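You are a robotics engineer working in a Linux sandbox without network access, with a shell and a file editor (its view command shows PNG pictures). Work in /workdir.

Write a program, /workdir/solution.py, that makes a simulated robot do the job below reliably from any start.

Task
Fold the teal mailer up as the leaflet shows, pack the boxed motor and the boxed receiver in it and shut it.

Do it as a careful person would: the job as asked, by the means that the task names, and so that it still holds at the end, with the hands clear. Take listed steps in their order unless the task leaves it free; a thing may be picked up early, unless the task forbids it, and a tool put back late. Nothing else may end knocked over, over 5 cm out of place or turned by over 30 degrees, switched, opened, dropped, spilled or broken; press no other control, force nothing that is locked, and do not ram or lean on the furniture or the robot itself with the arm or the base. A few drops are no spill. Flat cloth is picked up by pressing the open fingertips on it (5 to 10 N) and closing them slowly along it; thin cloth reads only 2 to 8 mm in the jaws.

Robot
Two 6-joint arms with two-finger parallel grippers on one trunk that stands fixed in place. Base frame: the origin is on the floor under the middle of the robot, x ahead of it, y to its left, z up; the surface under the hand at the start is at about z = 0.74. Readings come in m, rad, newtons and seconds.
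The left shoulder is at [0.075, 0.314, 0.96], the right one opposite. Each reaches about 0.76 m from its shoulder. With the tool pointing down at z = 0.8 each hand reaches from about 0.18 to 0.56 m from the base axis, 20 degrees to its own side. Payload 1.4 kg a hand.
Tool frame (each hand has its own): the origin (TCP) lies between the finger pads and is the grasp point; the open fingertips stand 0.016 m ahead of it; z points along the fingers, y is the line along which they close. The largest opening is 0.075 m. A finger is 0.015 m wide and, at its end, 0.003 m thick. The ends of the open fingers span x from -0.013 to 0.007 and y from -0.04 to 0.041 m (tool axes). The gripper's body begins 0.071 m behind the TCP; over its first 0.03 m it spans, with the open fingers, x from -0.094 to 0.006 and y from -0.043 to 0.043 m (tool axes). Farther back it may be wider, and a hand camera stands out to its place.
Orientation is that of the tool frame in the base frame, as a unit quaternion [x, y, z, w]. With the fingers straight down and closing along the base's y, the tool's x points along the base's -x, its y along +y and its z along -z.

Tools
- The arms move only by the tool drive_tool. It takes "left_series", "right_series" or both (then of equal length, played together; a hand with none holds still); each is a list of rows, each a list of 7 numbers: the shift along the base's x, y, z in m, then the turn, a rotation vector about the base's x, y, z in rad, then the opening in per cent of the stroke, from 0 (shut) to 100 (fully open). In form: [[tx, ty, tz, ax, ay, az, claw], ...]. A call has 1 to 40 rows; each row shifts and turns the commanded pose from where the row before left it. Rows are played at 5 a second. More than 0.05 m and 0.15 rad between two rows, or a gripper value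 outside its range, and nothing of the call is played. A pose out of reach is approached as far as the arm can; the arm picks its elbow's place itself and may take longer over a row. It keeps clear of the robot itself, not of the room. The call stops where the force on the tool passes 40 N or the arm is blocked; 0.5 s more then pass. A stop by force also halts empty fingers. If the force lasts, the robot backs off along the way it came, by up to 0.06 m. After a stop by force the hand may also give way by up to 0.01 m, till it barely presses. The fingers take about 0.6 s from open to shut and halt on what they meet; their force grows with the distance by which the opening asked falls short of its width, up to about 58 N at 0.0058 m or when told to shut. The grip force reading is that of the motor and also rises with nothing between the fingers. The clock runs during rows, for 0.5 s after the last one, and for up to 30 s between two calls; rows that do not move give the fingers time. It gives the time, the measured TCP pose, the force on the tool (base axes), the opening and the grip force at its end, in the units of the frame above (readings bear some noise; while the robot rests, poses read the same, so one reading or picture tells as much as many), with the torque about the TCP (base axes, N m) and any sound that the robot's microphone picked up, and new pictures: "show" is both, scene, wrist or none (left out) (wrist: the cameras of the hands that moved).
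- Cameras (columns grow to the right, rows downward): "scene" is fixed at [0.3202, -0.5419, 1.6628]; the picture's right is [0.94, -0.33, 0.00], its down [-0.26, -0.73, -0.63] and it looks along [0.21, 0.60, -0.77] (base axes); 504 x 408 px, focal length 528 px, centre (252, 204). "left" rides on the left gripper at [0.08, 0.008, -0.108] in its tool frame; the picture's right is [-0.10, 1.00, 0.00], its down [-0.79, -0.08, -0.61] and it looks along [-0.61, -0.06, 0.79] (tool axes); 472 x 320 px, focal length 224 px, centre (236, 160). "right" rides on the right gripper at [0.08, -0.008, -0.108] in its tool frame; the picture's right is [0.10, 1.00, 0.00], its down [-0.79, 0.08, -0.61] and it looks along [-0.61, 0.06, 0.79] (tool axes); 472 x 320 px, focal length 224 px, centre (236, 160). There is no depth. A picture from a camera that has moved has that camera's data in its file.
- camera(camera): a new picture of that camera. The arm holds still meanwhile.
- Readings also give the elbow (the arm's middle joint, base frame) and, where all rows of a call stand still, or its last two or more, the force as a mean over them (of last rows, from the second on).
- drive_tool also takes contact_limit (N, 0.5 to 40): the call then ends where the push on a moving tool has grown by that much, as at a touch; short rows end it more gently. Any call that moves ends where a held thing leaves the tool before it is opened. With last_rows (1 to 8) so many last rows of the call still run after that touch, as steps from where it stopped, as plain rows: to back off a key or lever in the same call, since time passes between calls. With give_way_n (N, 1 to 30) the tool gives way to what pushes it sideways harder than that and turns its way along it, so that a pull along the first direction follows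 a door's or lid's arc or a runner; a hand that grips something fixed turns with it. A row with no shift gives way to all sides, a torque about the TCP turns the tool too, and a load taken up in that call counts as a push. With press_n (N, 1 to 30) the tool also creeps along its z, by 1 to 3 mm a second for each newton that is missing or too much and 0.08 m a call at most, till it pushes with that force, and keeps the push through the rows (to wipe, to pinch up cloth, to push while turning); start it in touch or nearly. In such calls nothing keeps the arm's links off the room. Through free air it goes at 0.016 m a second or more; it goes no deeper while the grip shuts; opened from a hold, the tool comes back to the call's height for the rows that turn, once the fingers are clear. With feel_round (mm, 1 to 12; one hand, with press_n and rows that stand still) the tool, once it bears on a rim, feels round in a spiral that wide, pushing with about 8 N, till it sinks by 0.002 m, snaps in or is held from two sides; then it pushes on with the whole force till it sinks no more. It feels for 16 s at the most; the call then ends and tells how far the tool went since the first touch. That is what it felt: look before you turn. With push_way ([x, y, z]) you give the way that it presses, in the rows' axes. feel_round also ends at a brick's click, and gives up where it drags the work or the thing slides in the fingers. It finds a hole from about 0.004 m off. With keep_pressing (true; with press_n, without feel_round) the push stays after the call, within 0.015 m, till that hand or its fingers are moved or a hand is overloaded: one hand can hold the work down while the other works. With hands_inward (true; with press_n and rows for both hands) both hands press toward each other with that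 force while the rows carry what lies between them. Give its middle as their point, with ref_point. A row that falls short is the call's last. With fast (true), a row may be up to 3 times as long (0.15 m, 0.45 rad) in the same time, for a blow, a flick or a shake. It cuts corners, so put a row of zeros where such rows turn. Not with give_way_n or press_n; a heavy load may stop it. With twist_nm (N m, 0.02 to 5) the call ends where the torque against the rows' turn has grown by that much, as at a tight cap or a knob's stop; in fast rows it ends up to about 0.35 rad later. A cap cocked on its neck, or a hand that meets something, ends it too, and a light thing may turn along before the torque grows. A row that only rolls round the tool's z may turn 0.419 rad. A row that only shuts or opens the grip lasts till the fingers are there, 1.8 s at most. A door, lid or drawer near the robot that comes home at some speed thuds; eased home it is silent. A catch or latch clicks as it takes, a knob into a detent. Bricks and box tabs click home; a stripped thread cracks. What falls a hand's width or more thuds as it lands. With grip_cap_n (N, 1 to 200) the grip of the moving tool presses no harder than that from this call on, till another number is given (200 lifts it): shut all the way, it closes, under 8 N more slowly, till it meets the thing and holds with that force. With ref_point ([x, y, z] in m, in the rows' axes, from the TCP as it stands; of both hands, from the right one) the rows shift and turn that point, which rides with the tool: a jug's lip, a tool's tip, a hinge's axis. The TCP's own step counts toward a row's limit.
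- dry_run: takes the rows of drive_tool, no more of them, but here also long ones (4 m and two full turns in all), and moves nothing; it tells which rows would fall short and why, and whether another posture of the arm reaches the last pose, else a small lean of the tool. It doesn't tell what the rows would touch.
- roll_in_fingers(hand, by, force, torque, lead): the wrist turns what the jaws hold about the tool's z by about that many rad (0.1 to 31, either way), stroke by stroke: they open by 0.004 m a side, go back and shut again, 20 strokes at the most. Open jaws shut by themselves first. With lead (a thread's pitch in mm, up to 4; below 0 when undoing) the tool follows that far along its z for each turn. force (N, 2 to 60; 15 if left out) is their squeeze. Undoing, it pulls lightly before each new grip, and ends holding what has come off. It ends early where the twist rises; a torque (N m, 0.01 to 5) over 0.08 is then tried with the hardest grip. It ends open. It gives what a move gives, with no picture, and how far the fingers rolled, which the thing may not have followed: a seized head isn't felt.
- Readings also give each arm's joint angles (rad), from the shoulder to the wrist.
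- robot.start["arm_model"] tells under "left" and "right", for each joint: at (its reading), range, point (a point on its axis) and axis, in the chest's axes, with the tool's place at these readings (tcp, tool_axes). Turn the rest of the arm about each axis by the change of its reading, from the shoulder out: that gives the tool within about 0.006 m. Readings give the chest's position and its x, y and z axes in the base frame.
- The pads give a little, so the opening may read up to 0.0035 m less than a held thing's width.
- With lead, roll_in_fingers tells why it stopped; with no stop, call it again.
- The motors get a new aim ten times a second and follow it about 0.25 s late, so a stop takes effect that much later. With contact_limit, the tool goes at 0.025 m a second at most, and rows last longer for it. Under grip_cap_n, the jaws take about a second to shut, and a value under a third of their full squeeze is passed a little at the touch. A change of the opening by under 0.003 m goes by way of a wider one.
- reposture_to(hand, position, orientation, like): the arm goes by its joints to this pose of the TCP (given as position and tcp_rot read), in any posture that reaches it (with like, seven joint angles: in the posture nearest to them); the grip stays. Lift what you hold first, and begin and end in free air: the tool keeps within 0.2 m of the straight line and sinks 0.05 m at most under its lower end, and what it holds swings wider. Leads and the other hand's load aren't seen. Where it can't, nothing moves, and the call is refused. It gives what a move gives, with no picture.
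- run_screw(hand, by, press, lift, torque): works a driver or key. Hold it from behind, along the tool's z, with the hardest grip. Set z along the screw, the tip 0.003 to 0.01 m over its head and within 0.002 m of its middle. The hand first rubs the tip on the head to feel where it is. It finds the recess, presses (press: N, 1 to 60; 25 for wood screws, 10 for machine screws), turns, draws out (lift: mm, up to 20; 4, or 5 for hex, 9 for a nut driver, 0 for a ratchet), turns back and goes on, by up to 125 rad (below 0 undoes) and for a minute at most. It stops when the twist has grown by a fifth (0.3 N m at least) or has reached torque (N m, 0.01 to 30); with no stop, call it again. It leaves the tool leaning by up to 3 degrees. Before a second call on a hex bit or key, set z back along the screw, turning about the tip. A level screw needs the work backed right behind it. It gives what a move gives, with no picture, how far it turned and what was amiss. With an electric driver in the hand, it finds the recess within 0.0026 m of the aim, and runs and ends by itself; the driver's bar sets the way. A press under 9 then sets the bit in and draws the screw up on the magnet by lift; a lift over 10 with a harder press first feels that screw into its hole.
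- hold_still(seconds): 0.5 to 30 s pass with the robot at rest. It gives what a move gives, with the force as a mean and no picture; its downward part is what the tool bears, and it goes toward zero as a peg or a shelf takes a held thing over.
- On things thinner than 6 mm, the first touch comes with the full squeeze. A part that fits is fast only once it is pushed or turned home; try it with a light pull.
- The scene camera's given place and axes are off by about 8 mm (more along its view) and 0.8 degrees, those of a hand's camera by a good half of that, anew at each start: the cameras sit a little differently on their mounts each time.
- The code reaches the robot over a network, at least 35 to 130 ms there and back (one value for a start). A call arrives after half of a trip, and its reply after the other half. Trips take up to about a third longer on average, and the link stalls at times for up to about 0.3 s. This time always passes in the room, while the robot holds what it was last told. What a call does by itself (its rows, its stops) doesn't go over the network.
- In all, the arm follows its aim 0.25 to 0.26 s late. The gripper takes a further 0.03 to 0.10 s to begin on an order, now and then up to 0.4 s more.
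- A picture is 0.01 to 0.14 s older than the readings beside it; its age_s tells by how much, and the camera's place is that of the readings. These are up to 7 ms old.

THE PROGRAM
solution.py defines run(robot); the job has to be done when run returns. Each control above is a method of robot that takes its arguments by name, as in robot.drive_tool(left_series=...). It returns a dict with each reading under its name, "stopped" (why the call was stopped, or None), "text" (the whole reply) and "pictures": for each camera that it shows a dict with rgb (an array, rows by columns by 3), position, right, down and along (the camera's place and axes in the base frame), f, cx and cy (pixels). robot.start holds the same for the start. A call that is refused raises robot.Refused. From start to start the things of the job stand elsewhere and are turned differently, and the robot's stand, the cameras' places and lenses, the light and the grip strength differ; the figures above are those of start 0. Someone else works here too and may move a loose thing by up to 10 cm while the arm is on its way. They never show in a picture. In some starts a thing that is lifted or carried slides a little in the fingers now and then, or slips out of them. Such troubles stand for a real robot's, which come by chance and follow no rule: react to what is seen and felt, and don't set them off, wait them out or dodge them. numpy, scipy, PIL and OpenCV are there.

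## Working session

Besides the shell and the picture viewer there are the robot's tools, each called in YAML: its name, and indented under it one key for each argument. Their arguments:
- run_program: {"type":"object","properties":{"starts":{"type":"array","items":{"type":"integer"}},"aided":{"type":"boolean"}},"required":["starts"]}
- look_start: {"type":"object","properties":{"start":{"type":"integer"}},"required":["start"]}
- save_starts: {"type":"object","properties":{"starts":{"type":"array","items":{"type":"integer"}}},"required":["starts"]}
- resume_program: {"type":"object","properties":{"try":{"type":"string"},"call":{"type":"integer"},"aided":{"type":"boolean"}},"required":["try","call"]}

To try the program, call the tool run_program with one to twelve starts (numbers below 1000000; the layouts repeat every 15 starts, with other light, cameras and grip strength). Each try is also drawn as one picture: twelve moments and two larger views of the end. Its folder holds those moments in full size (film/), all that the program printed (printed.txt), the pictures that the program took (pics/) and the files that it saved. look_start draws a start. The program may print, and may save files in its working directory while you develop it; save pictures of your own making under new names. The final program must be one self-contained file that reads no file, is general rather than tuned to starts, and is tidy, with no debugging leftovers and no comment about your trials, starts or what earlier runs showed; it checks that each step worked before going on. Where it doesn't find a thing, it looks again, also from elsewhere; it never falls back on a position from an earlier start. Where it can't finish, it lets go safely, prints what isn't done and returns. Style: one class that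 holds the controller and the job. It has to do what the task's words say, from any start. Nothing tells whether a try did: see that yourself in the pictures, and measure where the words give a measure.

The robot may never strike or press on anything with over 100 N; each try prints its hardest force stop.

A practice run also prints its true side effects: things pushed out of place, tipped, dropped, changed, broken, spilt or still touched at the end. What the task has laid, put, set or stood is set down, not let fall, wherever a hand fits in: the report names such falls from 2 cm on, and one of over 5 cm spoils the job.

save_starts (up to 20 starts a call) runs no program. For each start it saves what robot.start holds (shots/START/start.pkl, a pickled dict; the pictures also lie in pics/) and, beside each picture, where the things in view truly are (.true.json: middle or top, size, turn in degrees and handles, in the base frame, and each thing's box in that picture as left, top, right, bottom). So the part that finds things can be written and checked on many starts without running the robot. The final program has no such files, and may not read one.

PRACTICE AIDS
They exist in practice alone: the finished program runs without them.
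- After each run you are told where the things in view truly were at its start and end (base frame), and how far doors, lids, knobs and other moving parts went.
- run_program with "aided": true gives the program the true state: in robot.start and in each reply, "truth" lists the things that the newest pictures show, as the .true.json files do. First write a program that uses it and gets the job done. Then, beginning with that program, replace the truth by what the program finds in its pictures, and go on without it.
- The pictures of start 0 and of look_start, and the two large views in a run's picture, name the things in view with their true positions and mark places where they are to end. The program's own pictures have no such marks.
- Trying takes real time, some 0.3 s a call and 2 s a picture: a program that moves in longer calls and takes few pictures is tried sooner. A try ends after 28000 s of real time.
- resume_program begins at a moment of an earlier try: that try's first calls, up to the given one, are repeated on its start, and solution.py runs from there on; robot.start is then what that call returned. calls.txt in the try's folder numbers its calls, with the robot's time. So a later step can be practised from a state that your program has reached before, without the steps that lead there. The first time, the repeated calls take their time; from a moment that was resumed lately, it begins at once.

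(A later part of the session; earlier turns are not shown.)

```bash
cat /workdir/runs/019*/log.txt
```

```text
57   r [120.3  58.9  69.9] e [ 0.3 -1.1 -0.1] F [ 0.4 -0.3  0.8] w0
57 [ 138.3 1173.2  823.8 1308.3  865.6   -5. ]
57 J3 [0. 0. 0.] q [-24.6  31.1 -21.6] F [-6.5 -0.7  0.9] 69.30
57 J3 [0. 6. 0.] q [-18.9  20.3 -13.6] F [0.8 0.3 0.3] 70.00
57 J3 [ 0. 12.  0.] q [-22.   26.9 -18.5] F [-2.4  0.3  0.5] 70.80
57 J3 [ 0. 18.  0.] q [-14.9  26.1  -5.2] F [-6.2  0.1 -0.3] 71.60
57 J3 [ 0. 24.  0.] q [-12.8  22.4  -3.3] F [-1.  -0.1  0.6] 72.30
57 J3 [ 0. 30.  0.] q [-15.1  28.4  -5.8] F [ 4.7 -0.7  1. ] 73.10
57 J3 [ 0. 36.  0.] q [-2.8 19.8 10.3] F [ 1.3  1.  -0.8] 73.90
57 J3 [ 0. 42.  0.] q [-1.2 32.5  7.5] F [ 1.6 -0.3 -0.7] 74.70
57 J3 [ 0. 48.  0.] q [-0.4 40.   2.8] F [-5.5 -0.5  1.1] 75.40
57 J3 [ 0. 42.  0.] q [-0.3 29.9 10.1] F [-4.9 -0.4  0.3] 76.20
57 J3 [ 0. 36.  0.] q [-1.3 29.9  8.1] F [-5.3  0.3  0.7] 76.90
57 J3 [ 0. 30.  0.] q [-1.8 31.2  3.9] F [-6.2 -0.3  0.2] 77.70
57 J3 [ 0. 24.  0.] q [-4.3 30.1 -1.2] F [ 2.8 -0.2 -0.6] 78.40
57 J3 [ 0. 18.  0.] q [-3.1 19.   3.3] F [-3.8  0.1  0. ] 79.20
57 J3 [ 0. 12.  0.] q [-5.3 21.8  0.4] F [-3.8  0.3 -1.6] 79.90
57 J3 [0. 6. 0.] q [-2.8 14.1  3. ] F [-4.5 -0.6 -0.2] 80.70
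57 J3 [0. 0. 0.] q [-2.9 12.7 -3.4] F [2.7 0.  0.2] 81.40
57 J3 [-0. -6. -0.] q [-5.3  1.1  2.1] F [-5.1  0.3 -0.5] 82.20
57  [0. 0. 0.] q [-5.1  1.   0.6] F [-3.   0.  -0.8] 83.00
57 J2 [0. 0. 0.] q [-4.5 -0.2  2.1] F [-1.4  0.3  0.7] 83.70
57 J2 [6. 0. 0.] q [-5.   0.6  6.2] F [-1.3  0.2  0.3] 84.50
57 J2 [12.  0.  0.] q [ 0.3 -4.7  5.2] F [-6.  -0.6  1.1] 85.20
57 J2 [18.  0.  0.] q [ 3.  -0.7  1. ] F [-4.1 -0.4  1.2] 86.00
57 J2 [24.  0.  0.] q [ 9.7 -0.6  1.1] F [-5.2 -0.2  1.3] 86.80
57 J2 [30.  0.  0.] q [16.9 -4.   2.9] F [-1.2  0.3  0.5] 87.60
57 J2 [36.  0.  0.] q [21.9 -0.7 -2. ] F [2.5 0.7 1.2] 88.30
57 J2 [42.  0.  0.] q [32.1  0.5  0.8] F [-5.7 -1.2 -0.1] 89.10
57 J2 [48.  0.  0.] q [ 47.5 -17.1  10.1] F [-1.2 -0.2  0.4] 89.80
57 J3 long [48.  6.  0.] q [48.5  1.7 -0.9] F [ 3.4 -0.3  0.3] 91.20
57 J3 long [48. 12.  0.] q [49.7 -0.4  2.1] F [2.8 0.5 0.4] 92.50
57 J3 long [48. 18.  0.] q [50.2  9.5  0.8] F [3.  0.2 0. ] 93.90
57 J3 long [48. 24.  0.] q [50.8 10.3  1. ] F [1.9 0.3 0.5] 95.20
57 J3 long [48. 30.  0.] q [51.8 12.6 10.8] F [-5.   0.4  1.1] 96.60
57 J3 long [48. 36.  0.] q [53.3 12.4 11.7] F [-0.4  0.6  0.6] 97.90
57 J3 long [48. 42.  0.] q [55.  18.4 10.4] F [ 2.7  0.5 -0.7] 99.30
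57 J3 long [48. 48.  0.] q [54.  46.2  2.9] F [ 3.1  0.2 -1.4] 100.70
```

```bash
cd /workdir; ls; ls src src/x dev runs; wc -l src/*.py
```

```text
dev
pics
runs
shots
solution.py
src
start0
dev:
a1.py
a2.py
a3.py
a4.py
a5.py
a6.py
a7.py
a8.py
arm.py
d1.py
des.py
e1.py
e2.py
e3.py
e4.py
e5.py
e6.py
e7.py
ed.py
fits.pkl
kin.py
lib0.py
lib1.py
mk.sh
mont.py
poses.pkl
t1.py
util.py
v.py

runs:
002_start1
003_start3
004_start3
005_start3
006_start3
007_start3
008_start3
009_start3
010_start3
011_start3
012_start3
013_start11
013_start3
013_start5
014_start0
015_start0
016_start3
017_start3
018_start3
019_start3

src:
0_head.py
1_arm.py
2_see.py
3_cal.py
4_lay.py
5_tools.py
9_tail.py
dev.py
ed.py
mk.py
x

src/x:
a.py
  144 src/0_head.py
  199 src/1_arm.py
  297 src/2_see.py
  114 src/3_cal.py
   42 src/4_lay.py
   53 src/5_tools.py
    3 src/9_tail.py
   66 src/dev.py
   10 src/ed.py
   24 src/mk.py
  952 total
```

```bash
cd /workdir/src; cat 0_head.py 1_arm.py
```

```text
"""Fold a roll-end mailer, pack two boxed parts in it and shut it.

Lengths are in mm and forces in N. The mailer's frame has its origin under the middle of its
floor, x to the right-hand wall, y to the lid and z up. Moves are written for the right hand
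(side +1) and mirrored for the left one (side -1). A tool pose is that of the fingertips.
"""
from functools import partial
from types import SimpleNamespace

import cv2
import numpy as np
from scipy.ndimage import map_coordinates
from scipy.spatial.transform import Rotation

RIGHT, LEFT = 1, -1
HANDS = {RIGHT: 'right', LEFT: 'left'}
TABLE = 740.0
CARD = 3.0
TIP_AHEAD = 16.0
STROKE = 75.0
X, Y, Z = np.eye(3)

JOINTS = [0, 1, 3, 4, 5, 6]
STIFFNESS = np.array([80, 80, 80, 10, 10, 10]) * 1e3
FRICTION = np.array([4.5, 12, 9.5, 8, 7.5, 7]) * 1e-3
# Spread of the arm's errors: joint zeros, joint gains, sag, place of the base, camera mount.
ERROR_SPREAD = np.r_[[.05] * 6, [.015] * 6, .003, .003, .015, .015, [4] * 3, [.005] * 3,
                     [5] * 3, [.01] * 3]
LINK_WEIGHTS = np.triu(np.tile([1.5, 1, .5, 1.2], (4, 1))) * 9.81e-3
USUAL_POSTURE = np.array([.4, .8, 1.3, .8, 1.57, 0])
# One finger's cross-sections: distance behind the tip, least x, thickness.
FINGER = np.array([(0, -7, 2.5), (21, -26, 8), (33, -40, 13), (45, -60, 22), (54, -82, 28),
                   (63, -100, 28), (72, -100, 28)])
TIP_CORNER = np.array([5.5, 1.3, 0])

# The flat blank. Each panel: parent, direction away from its crease, place of the crease, outline.
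BLANK = {
    'floor': (None, None, 0, [(-83.2, -44.5), (83.2, -44.5), (83.2, 44.5), (-83.2, 44.5)]),
    'front': ('floor', -Y, 44.5, [(80, -44.5), (-80, -44.5), (-80, -100.1), (-10.7, -100.1),
                                  (-7.6, -92.4), (0, -89.3), (7.6, -92.4), (10.7, -100.1),
                                  (80, -100.1)]),
    'back': ('floor', Y, 44.5, [(-80, 44.5), (80, 44.5), (80, 101.3), (-80, 101.3)]),
    'lid': ('back', Y, 101.3, [(-72, 101.3), (72, 101.3), (72, 187.1), (-72, 187.1)]),
    'tuck': ('lid', Y, 187.1, [(-66.4, 187.1), (66.4, 187.1), (66.4, 220), (61.8, 229.2),
                               (52, 237.5), (-52, 237.5), (-61.8, 229.2), (-66.4, 220)]),
}
for _s in HANDS:
    for _name, _parent, _crease, _outline in [
        ('front ear', 'front', 80, [(80, -98.3), (95, -97.1), (119, -82.6), (119, -52),
                                    (115, -47.5), (80, -47.5)]),
        ('back ear', 'back', 80, [(80, 47.5), (115, 47.5), (119, 52), (119, 82.6), (95, 97.1),
                                  (80, 98.3)]),
        ('wing', 'lid', 72, [(72, 105), (78, 105.5), (88, 109.2), (98, 115.2), (109.2, 127),
                             (118.8, 141), (118.8, 164), (72, 179.3)]),
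        ('outer', 'floor', 83.2, [(83.2, -45.6), (140.2, -45.6), (140.2, 45.6), (83.2, 45.6)]),
        ('top', ('outer', _s), 140.2, [(140.2, -41.6), (147.1, -41.3), (147.1, 41.3),
                                       (140.2, 41.6)]),
        ('inner', ('top', _s), 147.1, [(147.1, -41.3), (200, -38.7), (200, 38.7), (147.1, 41.3)]),
    ]:
        BLANK[_name, _s] = (_parent, _s * X, _crease, [(_s * x, y) for x, y in _outline[::_s]])
PANELS = list(BLANK)
BLANK_MIDDLE = np.array([0, 45., 0])

# Places over the blank's middle, and attitudes, from which the hand cameras are calibrated.
FIRST_VIEWS = [((120, -90, 130), (20, 40, 25)), ((110, -60, 80), (15, 50, 0)), ((150, -50, 70), (45, 80, 5)),
               ((120, -120, 80), (35, 15, 55)), ((130, -40, 60), (25, 45, 30))]
CLOSE_VIEWS = [((100, -90, 90), (10, 40, 20)), ((170, -50, 45), (45, 90, 0)), ((120, -130, 50), (40, 5, 75)),
               ((90, 0, 60), (55, 85, 5)), ((90, -70, 45), (25, 20, -20)), ((110, -30, 130), (35, 50, 30)),
               ((200, -60, 60), (15, 60, 10))]


class Failed(Exception):
    """A step did not work."""


def frame(rotation=np.eye(3), place=(0, 0, 0)):
    result = np.eye(4)
    result[:3, :3], result[:3, 3] = rotation, place
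    return result


def spin(vector):
    """Rotation matrix of a rotation vector."""
    return cv2.Rodrigues(np.asarray(vector, float))[0]


def turn(axis, degrees):
    return spin(np.asarray(axis) * np.radians(degrees))


def turn_between(start, end):
    """Rotation vector that takes one frame's axes to another's."""
    r = end[:3, :3] @ start[:3, :3].T
    half = np.array([r[2, 1] - r[1, 2], r[0, 2] - r[2, 0], r[1, 0] - r[0, 1]]) / 2
    sine = np.sqrt(half @ half) + 1e-12
    return half * np.arctan2(sine, (r.trace() - 1) / 2) / sine


def cross(a, b):
    return a[..., [1, 2, 0]] * b[..., [2, 0, 1]] - a[..., [2, 0, 1]] * b[..., [1, 2, 0]]


def hinge(axis, point, radians):
    rotation = spin(axis * radians)
    return frame(rotation, point - rotation @ point)


def carry(pose, points):
    return np.asarray(points, float) @ pose[:3, :3].T + pose[:3, 3]


def nudge(pose, twist):
    """A pose shifted by twist[:3] and turned about its own origin by twist[3:]."""
    return frame(spin(twist[3:]) @ pose[:3, :3], pose[:3, 3] + twist[:3])


def twist_between(start, end):
    return np.concatenate([end[:3, 3] - start[:3, 3], turn_between(start, end)])


def attitude(tilt, heading, yaw, skew=0):
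    """Axes of the right tool: its camera yawed from the front to the right, its tip tilted
    towards a heading (0 to the lid, 90 to the left), and a last turn about the closing line."""
    return (turn(turn(Z, heading) @ X, tilt) @ turn(Z, yaw + 90) @ np.diag([-1., 1, -1])
            @ turn(Y, skew))


def wrap(degrees, period=360):
    return (degrees + period / 2) % period - period / 2


class MailerJob:
    """The controller of both arms, the cameras' model of the mailer, and the job's steps."""

    def __init__(self, robot):
        self.robot = robot
        self.reading = robot.start
        self.arms = {side: self.new_arm(side) for side in HANDS}
        self.scene_error = np.zeros(6)
        self.state = np.zeros(2 + len(PANELS))
        self.spread = np.diag(np.r_[400, 400, .01, [1e-6] * (len(PANELS) - 1)])
        self.sightings, self.blank_places, self.fingertips = [], [], {}
        self.build_blank()

    # ---- The arms' geometry ----

    def new_arm(self, side):
        model = self.reading['arm_model'][HANDS[side]]
        chest = np.array(self.reading['chest position']) * 1e3
        axes = np.array(model['axis'])[JOINTS]
        tool = frame(Rotation.from_matrix(np.array(model['tool_axes']).T).as_matrix(),
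                     np.array(model['tcp']) * 1e3 + chest) @ frame(place=TIP_AHEAD * Z)
        arm = SimpleNamespace(
            side=side, name=HANDS[side], zero=np.array(model['at'])[JOINTS], tool=tool,
            limits=np.array(model['range'])[JOINTS], axes=axes / np.linalg.norm(axes, axis=1)[:, None],
            points=np.array(model['point'])[JOINTS] * 1e3 + chest, errors=np.zeros(len(ERROR_SPREAD)),
            local=np.zeros(6), way=np.zeros(6), load=np.zeros(6), force=np.zeros(3))
        arm.screws = np.array([(hinge(axis, point, np.pi / 2) - hinge(axis, point, -np.pi / 2)) / 2
                               for axis, point in zip(arm.axes, arm.points)])
        arm.opening = min(STROKE, self.reading[arm.name + '_gripper_width'] * 1e3)
        self.read_arm(arm)
        arm.aim, arm.wanted = arm.read, arm.joints
        arm.goal = self.true_pose(arm, arm.joints)
        arm.mount = np.linalg.inv(arm.read) @ self.given_camera(self.reading['pictures'][arm.name])
        return arm

    def read_arm(self, arm):
        reading = self.reading
        arm.read = frame(Rotation.from_quat(reading[arm.name + '_tcp_rot']).as_matrix(),
                         np.array(reading[arm.name + '_position']) * 1e3) @ frame(place=TIP_AHEAD * Z)
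        arm.joints = self.solve(arm, arm.read, np.array(reading[arm.name + '_joint angles'])[JOINTS])[0]
        arm.width = reading[arm.name + '_gripper_width'] * 1e3

    @staticmethod
    def chain(arm, joints):
        """The ideal arm's tip pose, with a point on each joint's axis and those axes."""
        angles = (joints - arm.zero)[:, None, None]
        links = np.eye(4) + np.sin(angles) * arm.screws + (1 - np.cos(angles)) * (arm.screws @ arm.screws)
        for index in range(1, 6):
            links[index] = links[index - 1] @ links[index]
        points = (links[:, :3, :3] @ arm.points[..., None])[..., 0] + links[:, :3, 3]
        return links[5] @ arm.tool, points, (links[:, :3, :3] @ arm.axes[..., None])[..., 0]

    def levers(self, arm, joints):
        """How the tip moves with each joint."""
        pose, points, axes = self.chain(arm, joints)
        return cross(axes, pose[:3, 3] - points)

    def solve(self, arm, target, joints):
        """The ideal arm's joint angles for a tip pose, and how far they fall short of it."""
        scale = np.r_[1, 1, 1, 200, 200, 200]
        for _ in range(50):
            pose, points, axes = self.chain(arm, joints)
            miss = twist_between(pose, target) * scale
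            if np.linalg.norm(miss) < .01:
                break
            slope = np.hstack([cross(axes, pose[:3, 3] - points), 200 * axes]).T
            step = np.linalg.solve(slope.T @ slope + 10 * np.eye(6), slope.T @ miss)
            joints = joints + step * min(1, .4 / np.abs(step).max())
        return joints, np.linalg.norm(miss)

    def joint_errors(self, arm, joints, errors):
        """By how much the joints truly stand off their readings."""
        pose, points, axes = self.chain(arm, joints)
        middles = np.vstack([(points[1:4] + points[2:5]) / 2, carry(pose, (-35, 0, -130))])
        levers = np.einsum('jk,jki->ji', LINK_WEIGHTS, middles - points[1:5, None])
        result = errors[:6] + errors[6:12] * (joints - USUAL_POSTURE)
        result[1:5] += errors[12:16] * cross(levers, axes[1:5])[:, 2]
        return result

    @staticmethod
    def base_error(errors):
        middle = frame(place=(400, 0, TABLE))
        return nudge(middle, errors[16:22]) @ np.linalg.inv(middle)

    def true_pose(self, arm, joints, errors=None):
        errors = arm.errors if errors is None else errors
        pose = self.chain(arm, joints + self.joint_errors(arm, joints, errors))[0]
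        return nudge(self.base_error(errors) @ pose, arm.local)

    def joints_for(self, arm, pose, near):
        """The readings at which the tip truly has this pose."""
        ideal = np.linalg.inv(self.base_error(arm.errors)) @ nudge(pose, -arm.local)
        true, miss = self.solve(arm, ideal, near)
        joints = true - self.joint_errors(arm, true, arm.errors)
        joints = true - self.joint_errors(arm, joints, arm.errors)
        if miss > .5 or (joints < arm.limits[:, 0] + .03).any() or (joints > arm.limits[:, 1] - .03).any():
            self.log('UNREACH', arm.name, carry(np.linalg.inv(self.mailer()), pose[:3, 3]), joints, miss)  #D
            raise Failed(f'the {arm.name} hand cannot reach its place')
        return joints

    def tip(self, side):
        """Where the fingertips are, in the mailer's frame as the right hand would have it."""
        arm = self.arms[side]
        place = self.true_pose(arm, arm.joints)[:3, 3]
        return carry(np.linalg.inv(self.mailer()), place) * (side, 1, 1)

    # ---- Motion ----

    def at(self, side, place, axes, opening=0, push=(0, 0, 0), origin=None):
        """A waypoint from its right-handed description in the mailer's (or another) frame."""
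        origin = self.mailer() if origin is None else origin
        mirror = np.diag([side, 1., 1])
        pose = origin @ frame(mirror @ axes @ np.diag([1., side, 1]), mirror @ place)
        return SimpleNamespace(pose=pose, opening=opening, push=origin[:3, :3] @ mirror @ push)

    def plan(self, arm, waypoints, pace, release):
        """Rows through the waypoints that allow for the joints' friction and for the push."""
        steps, last = [], SimpleNamespace(pose=arm.goal, opening=arm.opening, push=arm.force)
        for point in waypoints:
            twist = twist_between(last.pose, point.pose)
            length = max(np.linalg.norm(twist[:3]) / pace, np.linalg.norm(twist[3:]) / min(.12, pace / 150),
                         np.linalg.norm(point.push - last.push) / 3, 1)
            shares = np.linspace(0, 1, int(np.ceil(length - .01)) + 1)[1:]
            if point is waypoints[-1] and np.linalg.norm(twist[:3]) / len(shares) > 8:
                shares = np.r_[shares[:-1], 1 - np.array([.4, .12, 0]) / len(shares)]
            steps += [(nudge(last.pose, twist * share), point.opening,
                       last.push + (point.push - last.push) * share) for share in shares]
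            last = point
        after = SimpleNamespace(**vars(arm))
        rows = []
        for count, (pose, opening, push) in enumerate(steps, 1):
            joints = self.joints_for(arm, pose, after.wanted)
            after.way = np.clip(after.way + (joints - after.wanted) / .002, -1, 1)
            if release:
                after.load = arm.load * max(0, 1 - count / min(3, len(steps)))
            lead = FRICTION * after.way + after.load + self.levers(arm, joints) @ push / STIFFNESS
            aim = self.chain(arm, joints + lead)[0]
            twist = twist_between(*(pose @ frame(place=-TIP_AHEAD * Z) for pose in (after.aim, aim)))
            parts = int(max(np.linalg.norm(twist[:3]) / 49, np.linalg.norm(twist[3:]) / .148)) + 1
            rows += [[*(twist[:3] / 1e3 / parts), *(twist[3:] / parts), opening / STROKE * 100]] * parts
            after.aim, after.wanted, after.goal, after.opening, after.force = aim, joints, pose, opening, push
        return rows, after

    def move(self, paths, pace=35, release=True, **options):
        """Take one or both hands through waypoints at `pace` mm a row."""
        plans = {side: self.plan(self.arms[side], path, pace, release) for side, path in paths.items()}
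        count = max(len(rows) for rows, _ in plans.values())
        series = {}
        for side, (rows, after) in plans.items():
            rows += [[0] * 6 + rows[-1][6:]] * (count - len(rows))
            series[after.name + '_series'] = np.array(rows, float).tolist()
            vars(self.arms[side]).update(vars(after))
        for first in range(0, count, 40):
            self.reading = self.robot.drive_tool(
                **{name: rows[first:first + 40] for name, rows in series.items()}, **options)
            self.calls += 1  #D
            for arm in self.arms.values():
                self.read_arm(arm)
            self.trace(paths)  #D
            if self.reading['stopped'] or 'approached as far' in self.reading['text']:
                for side in paths:
                    self.start_afresh(self.arms[side])
                raise Failed('an arm was stopped on its way')

    def start_afresh(self, arm):
        """After a stop the robot aims at where the hand is."""
        arm.aim, arm.wanted, arm.goal = arm.read, arm.joints, self.true_pose(arm, arm.joints)
        arm.way, arm.load, arm.force = np.zeros(6), np.zeros(6), np.zeros(3)

    def felt(self, side):
        """The force that the tip exerts, from how far the joints trail their aims (base axes)."""
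        arm = self.arms[side]
        trail = self.solve(arm, arm.aim, arm.joints)[0] - arm.joints - FRICTION * arm.way
        return np.linalg.lstsq(self.levers(arm, arm.joints) / (STIFFNESS * FRICTION)[:, None],
                               trail / FRICTION, rcond=None)[0]

    def make_up(self, side, limit=6):
        """Lead the joints by what they now lag, as long as that takes no more than `limit` N."""
        arm = self.arms[side]
        lag = arm.wanted - arm.joints
        arm.way = np.where(np.abs(lag) > .004, np.clip(arm.way + np.sign(lag) * 1.3, -1, 1), arm.way)
        load = arm.load + lag
        force = np.linalg.lstsq(self.levers(arm, arm.joints) / (STIFFNESS * FRICTION)[:, None],
                                load / FRICTION, rcond=None)[0]
        arm.load = load * min(1, limit / max(np.linalg.norm(force), 1e-6))

    def lag(self, side):
        arm = self.arms[side]
        return np.linalg.norm(self.true_pose(arm, arm.joints)[:3, 3] - arm.goal[:3, 3])

    def settle(self, *sides, within=1.5):
        """Bring hands that are in free air onto their goals."""
        for _ in range(3):
            off = [side for side in sides if self.lag(side) > within]
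            if not off:
                return
            for side in off:
                self.make_up(side, 3)
            self.move({side: [self.here(side)] for side in off}, release=False)

    def here(self, side, shift=(0, 0, 0), opening=None):
        """The hand's present goal as a waypoint, shifted along the base's axes."""
        arm = self.arms[side]
        return SimpleNamespace(pose=frame(place=shift) @ arm.goal, push=np.zeros(3),
                               opening=arm.opening if opening is None else opening)

    def follow(self, side, waypoints, pace=8, limit=6):
        """Push through waypoints one by one, making up for what the card holds the tip back."""
        for point in waypoints:
            self.move({side: [point]}, pace, release=False)
            self.make_up(side, limit)
```

```bash
cd /workdir/src; cat 2_see.py 3_cal.py
```

```text
    # ---- The mailer's model ----

    def build_blank(self):
        """A map of the flat blank's panels, and points along their edges."""
        self.panel_map = np.zeros((720, 840), np.uint8)
        points, normals, owners = [], [], []
        for index, (_, _, _, outline) in enumerate(BLANK.values()):
            outline = np.array(outline, float)
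            cv2.fillPoly(self.panel_map, [np.int32(((outline + (210, 110)) * 2 - .5) * 8)], index + 1, shift=3)
            for start, end in zip(outline, np.roll(outline, -1, 0)):
                length = np.linalg.norm(end - start)
                count = int(length / 4)
                points += [start + (end - start) * (k + .5) / count for k in range(count)]
                normals += [np.array([end[1] - start[1], start[0] - end[0], 0]) / length] * count
                owners += [index] * count
        self.edge_points, self.edge_normals, self.edge_owners = map(np.array, (points, normals, owners))
        self.edge_is_cut = self.panel_at(self.edge_points + self.edge_normals[:, :2]) == 0
        self.rides_on = np.eye(len(PANELS), dtype=bool)
        for index, (parent, *_) in enumerate(BLANK.values()):
            if parent:
                self.rides_on[index] |= self.rides_on[PANELS.index(parent)]

    def panel_at(self, points):
        cells = np.clip((points + (210, 110)) * 2, 0, (839, 719)).astype(int)
        return self.panel_map[cells[..., 1], cells[..., 0]]

    def mailer(self, state=None):
        """The state holds the mailer's x, y and yaw, then the angle of each crease."""
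        x, y, yaw = (self.state if state is None else state)[:3]
        return frame(spin(Z * yaw), (x, y, TABLE))

    def angle(self, panel):
        return np.degrees(self.state[2 + PANELS.index(panel)])

    def expect(self, panel, degrees, doubt):
        """Note where a crease should now stand, give or take `doubt` degrees."""
        index = 2 + PANELS.index(panel)
        self.state[index] = np.radians(degrees)
        self.spread[index], self.spread[:, index] = 0, 0
        self.spread[index, index] = np.radians(doubt) ** 2

    def panel_frames(self, state):
        """For each panel: where its flat coordinates lie, its crease's axis and a point on that."""
        frames, axes, pivots = [self.mailer(state)], [Z], [self.mailer(state)[:3, 3]]
        for (parent, away, crease, _), angle in zip(list(BLANK.values())[1:], state[3:]):
            held_by, axis, pivot = frames[PANELS.index(parent)], cross(away, Z), away * crease + Z * CARD / 2
            frames.append(held_by @ hinge(axis, pivot, angle))
            axes.append(held_by[:3, :3] @ axis)
            pivots.append(carry(held_by, pivot))
        return np.array(frames), np.array(axes), np.array(pivots)

    def depths(self, frames, eye, targets):
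        """Where the rays from the eye meet each panel, as a share of the way to their targets."""
        result = np.full((len(frames), len(targets)), np.inf)
        for index, pose in enumerate(frames):
            start, rays = (eye - pose[:3, 3]) @ pose[:3, :3], (targets - eye) @ pose[:3, :3]
            for face in (0, CARD):
                share = (face - start[2]) / np.where(np.abs(rays[:, 2]) < 1e-6, 1e-6, rays[:, 2])
                hit = (share > 0) & (self.panel_at(start[:2] + rays[:, :2] * share[:, None]) == index + 1)
                result[index, hit] = np.minimum(result[index, hit], share[hit])
        return result

    # ---- Pictures ----

    @staticmethod
    def given_camera(picture):
        axes = np.array([picture[key] for key in ('right', 'down', 'along')]).T
        return frame(Rotation.from_matrix(axes).as_matrix(), np.array(picture['position']) * 1e3)

    def wrist_camera(self, arm, tip, errors):
        return tip @ nudge(arm.mount, errors[22:])

    def take(self, side):
        """A view from a hand's camera, or with side 0 from the scene camera."""
        name = HANDS.get(side, 'scene')
        reply = self.robot.camera(camera=name)
        picture = reply['pictures'][name]
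        self.calls += 1  #D
        self.keep_truth(reply)  #D
        rgb = picture['rgb'].astype(np.float32)
        red, green, blue = np.moveaxis(rgb, 2, 0)
        teal = (np.clip(((green - red) / (green + red + 10) - .06) / .14, 0, 1)
                * np.clip((.14 - np.abs((blue - green) / (blue + green + 10) + .01)) / .04, 0, 1))
        view = SimpleNamespace(side=side, rgb=rgb, teal=teal, tint=green - red, focal=picture['f'],
                               centre=np.array([picture['cx'], picture['cy']]) - .5)
        if side:
            arm = self.arms[side]
            arm.local = np.zeros(6)
            tip = self.true_pose(arm, arm.joints)
            view.joints, view.pivot = arm.joints, tip[:3, 3]
            view.camera, view.doubt = self.wrist_camera(arm, tip, arm.errors), np.r_[[1.2] * 3, [.004] * 3]
        else:
            given = self.given_camera(picture)
            view.pivot = given[:3, 3]
            view.camera, view.doubt = nudge(given, self.scene_error), np.r_[[1] * 3, [.001] * 3]
        view.twist = np.zeros(6)
        view.hidden = self.robot_mask(view)
        return view

    @staticmethod
    def camera_of(view):
        pivot = frame(place=view.pivot)
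        return nudge(pivot, view.twist) @ np.linalg.inv(pivot) @ view.camera

    def project(self, view, points):
        local = carry(np.linalg.inv(self.camera_of(view)), points)
        return view.centre + view.focal * local[..., :2] / np.maximum(local[..., 2:], 5)

    def on_level(self, view, pixels, height):
        """The points at a height over the table that these pixels show."""
        camera = self.camera_of(view)
        rays = np.c_[(pixels - view.centre) / view.focal, np.ones(len(pixels))] @ camera[:3, :3].T
        return camera[:3, 3] + rays * ((TABLE + height - camera[2, 3]) / np.minimum(rays[:, 2], -1e-3))[:, None]

    @staticmethod
    def hand_shape(width):
        """Convex pieces of a hand, by their corners in the tip's frame."""
        def block(*spans):
            return np.stack(np.meshgrid(*spans), -1).reshape(-1, 3)
        pieces = [block((-102, 7), (-47, 47), (-102, -76)), block((-74, -14), (-30, 30), (-215, -100)),
                  block((-100, 7), (-28 - width / 2, 28 + width / 2), (-80, -72))]
        for sign in (1, -1):
            cuts = [block((least, 6), sign * (width / 2 + np.array([0, thick])), [-behind])
                    for behind, least, thick in FINGER]
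            pieces += [np.vstack(pair) for pair in zip(cuts, cuts[1:])]
        return pieces + [block((-15, 75), (-13, 13), (-144, -134)), block((72, 106), (-20, 20), (-152, -120))]

    def robot_mask(self, view):
        """The part of a picture that the robot may cover."""
        mask = np.zeros(view.teal.shape, np.uint8)
        cube = np.stack(np.meshgrid(*[(-1, 1)] * 3), -1).reshape(-1, 3)
        to_camera = np.linalg.inv(view.camera)
        for side, arm in self.arms.items():
            tip = self.true_pose(arm, arm.joints)
            pieces = [carry(tip, piece) for piece in self.hand_shape(arm.width)]
            if side == view.side:
                pieces = pieces[:-2]
            else:
                points = self.chain(arm, arm.joints)[1]
                pieces += [np.vstack([a + 36 * cube, b + 36 * cube]) for a, b in zip(points, points[1:])]
            for piece in pieces:
                piece = piece[carry(to_camera, piece)[:, 2] > 10]
                if len(piece) > 2:
                    pixels = np.clip(self.project(view, piece), -3000, 3000).astype(np.int32)
                    cv2.fillConvexPoly(mask, cv2.convexHull(pixels), 1)
        return cv2.dilate(mask, np.ones((7, 7), np.uint8))

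    @staticmethod
    def sample(image, pixels, outside=0):
        return map_coordinates(image, [pixels[..., 1], pixels[..., 0]], order=1, cval=outside)

    def visible_edges(self, view, state):
        """The edge points that should show in a view as a step from teal to another colour."""
        frames, axes, pivots = self.panel_frames(state)
        eye = self.camera_of(view)[:3, 3]
        poses = frames[self.edge_owners]
        upper = np.einsum('ni,ni->n', eye - poses[:, :3, 3], poses[:, :3, 2]) > CARD / 2
        points = np.einsum('nij,nj->ni', poses[:, :3, :3], np.c_[self.edge_points, CARD * upper]) + poses[:, :3, 3]
        normals = np.einsum('nij,nj->ni', poses[:, :3, :3], self.edge_normals)
        pixels = self.project(view, points)
        keep = np.flatnonzero(self.sample(view.hidden, pixels, 1) == 0)
        points, normals, pixels, faces = points[keep], normals[keep], pixels[keep], poses[keep, :3, 2]
        along = self.project(view, points + cross(faces, normals)) - pixels
        across = along[:, ::-1] * (1, -1) / np.maximum(np.linalg.norm(along, axis=1), 1e-6)[:, None]
        zoom = np.einsum('ni,ni->n', self.project(view, points + normals) - pixels, across)
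        across *= np.sign(zoom)[:, None]
        back = points + faces * np.where(upper[keep], -CARD, CARD)[:, None]
        rim = np.einsum('ni,ni->n', self.project(view, back) - pixels, across)
        distance = np.linalg.norm(points - eye, axis=1)
        camera = self.camera_of(view)
        outward = across @ camera[:3, :2].T * (distance / view.focal)[:, None]
        inside, outside = np.split(self.depths(frames, eye, np.vstack(
            [points - 1.5 * outward, points + (2 + np.maximum(rim, 0))[:, None] * outward])), 2, axis=1)
        owners = self.edge_owners[keep]
        own = inside[owners, np.arange(len(keep))]
        cut = self.edge_is_cut[keep]
        usable = (np.isfinite(own) & (inside.min(0) > own - 1 / distance) & (np.abs(zoom) > .1)
                  & np.where(cut, (rim > 1.2) & (outside.min(0) > 1) | np.isinf(outside.min(0)),
                             (rim < 0) & np.isinf(outside.min(0))))
        return SimpleNamespace(points=points[usable], pixels=pixels[usable], across=across[usable],
                               owners=owners[usable], axes=axes, pivots=pivots)

    def find_steps(self, view, edges, reach):
        """For each edge point, how far off the nearest clear step lies and how clear it is."""
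        span = int(min(30, 2.5 * reach.max() + 2))
        offsets = np.arange(-span - 2, span + 2.1, .5)
        line = edges.pixels[:, None] + edges.across[:, None] * offsets[:, None]
        teal, tint = self.sample(view.teal, line, np.nan), self.sample(view.tint, line)
        teal[self.sample(view.hidden, line) > 0] = np.nan
        step = np.nan_to_num(np.minimum(teal[:, :-8], teal[:, 1:-7] + .3) - np.minimum(teal[:, 6:-2], teal[:, 8:]))
        step *= np.clip((tint[:, 3:-5] - tint[:, 5:-3]) / (.25 * np.abs(tint[:, :-8]) + 3), 0, 2) / 4 + .5
        rows = np.arange(len(step))
        best = np.argmax(step * np.exp(-.5 * (offsets[4:-4] / (1.5 * reach[:, None] + 1.5)) ** 2), axis=1)
        window = np.minimum.accumulate(tint[rows[:, None], best[:, None] + np.arange(9)][:, 1:], axis=1)
        share = (window - window[:, -1:]) / (window[:, :1] - window[:, -1:] + 1e-3)
        return offsets[best] + .25 + share.sum(1) / 2, np.clip((step[rows, best] - .2) / .4, 0, 1)

    def edge_slopes(self, view, edges):
        """How each edge point moves across its edge with the state and with the camera."""
        camera = self.camera_of(view)
        local = carry(np.linalg.inv(camera), edges.points)
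        pull = np.c_[edges.across, -np.einsum('ni,ni->n', edges.across, local[:, :2]) / local[:, 2]]
        pull = pull * (view.focal / local[:, 2:]) @ camera[:3, :3].T
        swing = cross(edges.axes, edges.points[:, None] - edges.pivots)
        by_state = np.c_[pull[:, :2], np.einsum('nki,ni->nk', swing, pull) * self.rides_on[edges.owners]]
        return by_state, -np.c_[pull, cross(edges.points - view.pivot, pull)]

    def fit(self, views, state, spread, start=None, widths=(12, 8, 5, 3, 2, 1.2, .8, .8)):
        """Fit the model's edges to the views. Gives the state, its spread and the share of edges found."""
        size = len(state)
        prior = np.diag(np.r_[np.zeros(size), np.concatenate([view.doubt ** 2 for view in views])])
        prior[:size, :size] = spread
        mean = np.r_[state, np.zeros(6 * len(views))]
        guess = np.r_[state if start is None else start, np.concatenate([view.twist for view in views])]
        for width in widths:
            matrix = np.linalg.inv(prior)
            vector = matrix @ (mean - guess)
            found, sought = np.zeros((2, len(PANELS)))
            for number, view in enumerate(views):
                edges = view.edges = self.visible_edges(view, guess[:size])
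                if not len(edges.points):
                    continue
                slopes = np.zeros((len(edges.points), len(guess)))
                slopes[:, :size], slopes[:, size + 6 * number:][:, :6] = self.edge_slopes(view, edges)
                reach = np.clip(np.sqrt(np.einsum('ni,ij,nj->n', slopes, prior, slopes)), .8, width)
                misses, clear = self.find_steps(view, edges, reach)
                weights = clear / (1 + (misses / reach) ** 2) ** 2 / (reach + .4) ** 2
                matrix += slopes.T @ (slopes * weights[:, None])
                vector += slopes.T @ (weights * misses)
                view.hits = (clear > .3) & (np.abs(misses) < 1.5)
                found += np.bincount(edges.owners, view.hits, len(PANELS))
                sought += np.bincount(edges.owners, minlength=len(PANELS))
            guess = guess + np.linalg.solve(matrix, vector)
            for view, twist in zip(views, guess[size:].reshape(-1, 6)):
                view.twist = twist
        return SimpleNamespace(state=guess[:size], spread=np.linalg.inv(matrix)[:size, :size], found=found,
                               sought=sought, share=found.sum() / max(sought.sum(), 30),
                               certainty=matrix[size:, size:])

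    def silhouette(self, view, state):
        mask = np.zeros(view.teal.shape, np.uint8)
        to_camera = np.linalg.inv(self.camera_of(view))
        for pose, (*_, outline) in zip(self.panel_frames(state)[0], BLANK.values()):
            points = carry(pose, np.c_[outline, np.full(len(outline), CARD / 2)])
            points = points[carry(to_camera, points)[:, 2] > 10]
            if len(points) > 2:
                cv2.fillPoly(mask, [np.int32(np.clip(self.project(view, points), -3000, 3000) * 8)], 1, shift=3)
        return mask

    def from_above(self, view, image, middle, half, cell):
        """An image redrawn as a map of the table about `middle`, rows along x and columns along y."""
        ticks = np.arange(-half, half + 1, cell)
        grid = np.stack(np.meshgrid(middle[0] + ticks, middle[1] + ticks, [TABLE + CARD], indexing='ij'), -1)
        pixels = self.project(view, grid[:, :, 0]).astype(np.float32)
        return cv2.remap(image.astype(np.float32), pixels[..., 0], pixels[..., 1], cv2.INTER_LINEAR)

    def search(self, views, state, half, yaws):
        """The state with the place and yaw at which the mailer best covers the teal in the views."""
        cell, size = 4, 252
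        maps = [self.from_above(view, (2 * view.teal - 1) * (1 - view.hidden), state, half + size, cell)
                for view in views]
        best = (-np.inf, state)
        for yaw in yaws:
            trial = np.r_[state[:2], state[2] + np.radians(yaw), state[3:]]
            score = 0
            for view, evidence in zip(views, maps):
                if state[3:].any():
                    shape = self.from_above(view, self.silhouette(view, trial), state, size, cell)
                else:
                    ticks = np.arange(-size, size + 1, cell)
                    flat = np.stack(np.meshgrid(ticks, ticks, indexing='ij'), -1) @ spin(Z * trial[2])[:2, :2]
                    shape = np.float32(self.panel_at(flat) > 0)
                score = score + cv2.matchTemplate(evidence, shape, cv2.TM_CCORR)
            trial[:2] += np.array(np.unravel_index(np.argmax(score), score.shape)) * cell - half
            best = max(best, (score.max(), trial), key=lambda pair: pair[0])
        return best[1]

    def look(self, *sides, shift=4):
        """Update the mailer's model from these cameras; it may have slid by `shift` mm."""
        since = self.calls  #D
        views = [self.take(side) for side in sides]
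        spread = self.spread + np.diag(np.r_[shift, shift, shift / 150, [.01] * (len(PANELS) - 1)] ** 2)
        start = self.state.copy()
        true = self.true_angles(since)  #D
        self.save_look(views, spread, true)  #D
        for p, a in true.items(): start[2 + PANELS.index(p)] = np.radians(a)  #D
        self.state = start  #D
        fit = self.fit(views, self.state, spread, start)
        self.report(views, fit, true)  #D
        if fit.share > .6:
            self.state, self.spread = fit.state, fit.spread
            for view in views:
                if view.side:
                    self.arms[view.side].local = view.twist
        for arm in self.arms.values():
            arm.goal = self.true_pose(arm, arm.wanted)

    # ---- Learning the arms' and cameras' errors from the flat blank ----

    def sight(self, view, rough):
        """Place a hand's camera against the flat blank, for the calibration."""
        view.doubt = np.r_[[15] * 3, [.05] * 3] if rough else np.r_[[5] * 3, [.02] * 3]
        still = np.eye(len(self.state)) * 1e-10
        state = self.search([view], self.state, 60, range(-9, 10, 3)) if rough else self.state
        fit = self.fit([view], state, still, widths=(16, 12, 8, 8, 5, 5, 3, 2, 1.2, .8, .8))
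        self.log('sight', view.side, fit.share, fit.sought.sum(), view.twist[:3], view.twist[3:] * 1e3)  #D
        if fit.share > .75 and fit.found.sum() > 70:
            noise = np.linalg.inv(fit.certainty) + np.diag(np.r_[[.7] * 3, [.0025] * 3] ** 2)
            self.sightings[-1].append((view.side, view.joints, np.linalg.cholesky(np.linalg.inv(noise)).T,
                                       np.linalg.inv(self.mailer(state)) @ self.camera_of(view)))

    def tip_corners(self, width):
        return np.array([(TIP_CORNER + Y * width / 2) * (1, sign, 1) for sign in (1, -1)])

    def find_fingertips(self, side, views):
        """The pixels of both open fingertips, in what the views of a hand have in common."""
        arm, view = self.arms[side], views[0]
        colours = np.array([each.rgb[..., ::2] - each.rgb[..., 1:2] for each in views])
        colourful = np.median(np.linalg.norm(colours, axis=3), axis=0)
        local = carry(np.linalg.inv(arm.mount), self.tip_corners(arm.width))
        found = []
        for guess in view.centre + view.focal * local[:, :2] / local[:, 2:]:
            corner = np.int32(guess) - (30, 30)
            patch = cv2.resize(colourful[corner[1]:, corner[0]:][:70, :60], None, fx=4, fy=4)
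            grey = np.uint8(patch < (np.percentile(patch, 3) + np.percentile(patch, 60)) / 2)
            _, labels, stats, _ = cv2.connectedComponentsWithStats(cv2.morphologyEx(grey, cv2.MORPH_OPEN, np.ones((3, 3))))
            if len(stats) < 2:
                return None
            rows, columns = np.nonzero(labels == 1 + np.argmax(stats[1:, cv2.CC_STAT_AREA]))
            found.append(corner + np.array([columns[rows < rows.min() + 8].mean() + .5, rows.min()]) / 4 - .5)
        found = np.array(found)
        self.log('tips', side, found.ravel())  #D
        return (found - view.centre) / view.focal, arm.width

    def solve_errors(self):
        """The arms' errors, and the blank's places, that explain all sightings best."""
        def sighting(side, joints, weight, camera, values):
            arm, errors = self.arms[side], values[:count]
            seen = self.mailer(values[count:]) @ camera @ np.linalg.inv(self.wrist_camera(arm, np.eye(4), errors))
            return weight @ twist_between(self.true_pose(arm, joints, errors), seen)

        def fingertips(side, rays, width, errors):
            camera = self.wrist_camera(self.arms[side], np.eye(4), errors)
            local = carry(np.linalg.inv(camera), self.tip_corners(width))
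            return (local[:, :2] / local[:, 2:] - rays).ravel() / .0015

        count = len(ERROR_SPREAD)
        own = {RIGHT: np.arange(count), LEFT: count + np.arange(count)}
        terms = [(partial(fingertips, side, *seen), own[side]) for side, seen in self.fingertips.items() if seen]
        for place, sightings in enumerate(self.sightings):
            terms += [(partial(sighting, *seen), np.r_[own[seen[0]], 2 * count + 3 * place + np.arange(3)])
                      for seen in sightings]
        values = np.concatenate([self.arms[RIGHT].errors, self.arms[LEFT].errors] + self.blank_places)
        mean = np.r_[np.zeros(2 * count), values[2 * count:]]
        spread = np.r_[ERROR_SPREAD, ERROR_SPREAD, [30, 30, .1] * len(self.sightings)]
        for tolerance in (1e3, 30, 6, 6):
            matrix, vector = np.eye(len(values)), (mean - values) / spread
            allm = []  #D
            for term, used in terms:
                misfit = term(values[used])
                slopes = np.array([term(values[used] + step) - misfit for step in np.diag(spread[used] * 1e-3)]) * 1e3
                weight = 1 / (1 + misfit @ misfit / tolerance ** 2)
                matrix[np.ix_(used, used)] += weight * slopes @ slopes.T
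                vector[used] -= weight * slopes @ misfit
                allm.append(np.linalg.norm(misfit))  #D
            values = values + spread * np.linalg.solve(matrix, vector)
        for side, arm in self.arms.items():
            arm.errors = values[own[side]]
            arm.goal = self.true_pose(arm, arm.wanted)
        self.blank_places = list(values[2 * count:].reshape(-1, 3))
        self.state[:3] = self.blank_places[-1]
        self.log('solved', np.percentile(allm, [50, 90, 100]), np.sqrt(np.mean((values / spread)[:2 * count] ** 2)), self.state[:2], np.degrees(self.state[2]))  #D

    def square_frame(self, place):
        """A frame on the table that lies as the mailer's does when its lid is farthest from the robot."""
        return self.mailer(np.r_[place[:2], -np.pi / 2])

    def reachable(self, side, point):
        try:
            return self.joints_for(self.arms[side], point.pose, USUAL_POSTURE)[2] < 2.65
        except Failed:
            return False

    def calibrate(self, viewpoints):
        """Look at the flat blank from several places and learn where hands and cameras truly are."""
        origin = self.square_frame(carry(self.mailer(), BLANK_MIDDLE))
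        self.sightings.append([])
        self.blank_places.append(self.state[:3].copy())
        views = {side: [] for side in HANDS}
        for number, (place, angles) in enumerate(viewpoints):
            points = {side: self.at(side, place, attitude(*angles), STROKE, origin=origin) for side in HANDS}
            points = {side: [point] for side, point in points.items() if self.reachable(side, point)}
            if points:
                self.move(points)
            for side in points:
                views[side].append(self.take(side))
                self.sight(views[side][-1], rough=len(views[side]) < 3)
            if number < 2:
                self.solve_errors()
        for side in HANDS:
            if len(views[side]) > 2 and not self.fingertips.get(side):
                self.fingertips[side] = self.find_fingertips(side, views[side])
        self.solve_errors()
        if min(sum(seen[0] == side for seen in self.sightings[-1]) for side in HANDS) < 2:
            raise Failed('the hand cameras did not find the blank')
        view = self.take(0)
        view.doubt = np.r_[[12] * 3, [.015] * 3]
        if self.fit([view], self.state, np.eye(len(self.state)) * 1e-10).share > .6:
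            self.scene_error = self.scene_error + view.twist
        self.log('scene', self.scene_error[:3], self.scene_error[3:] * 1e3)  #D
```

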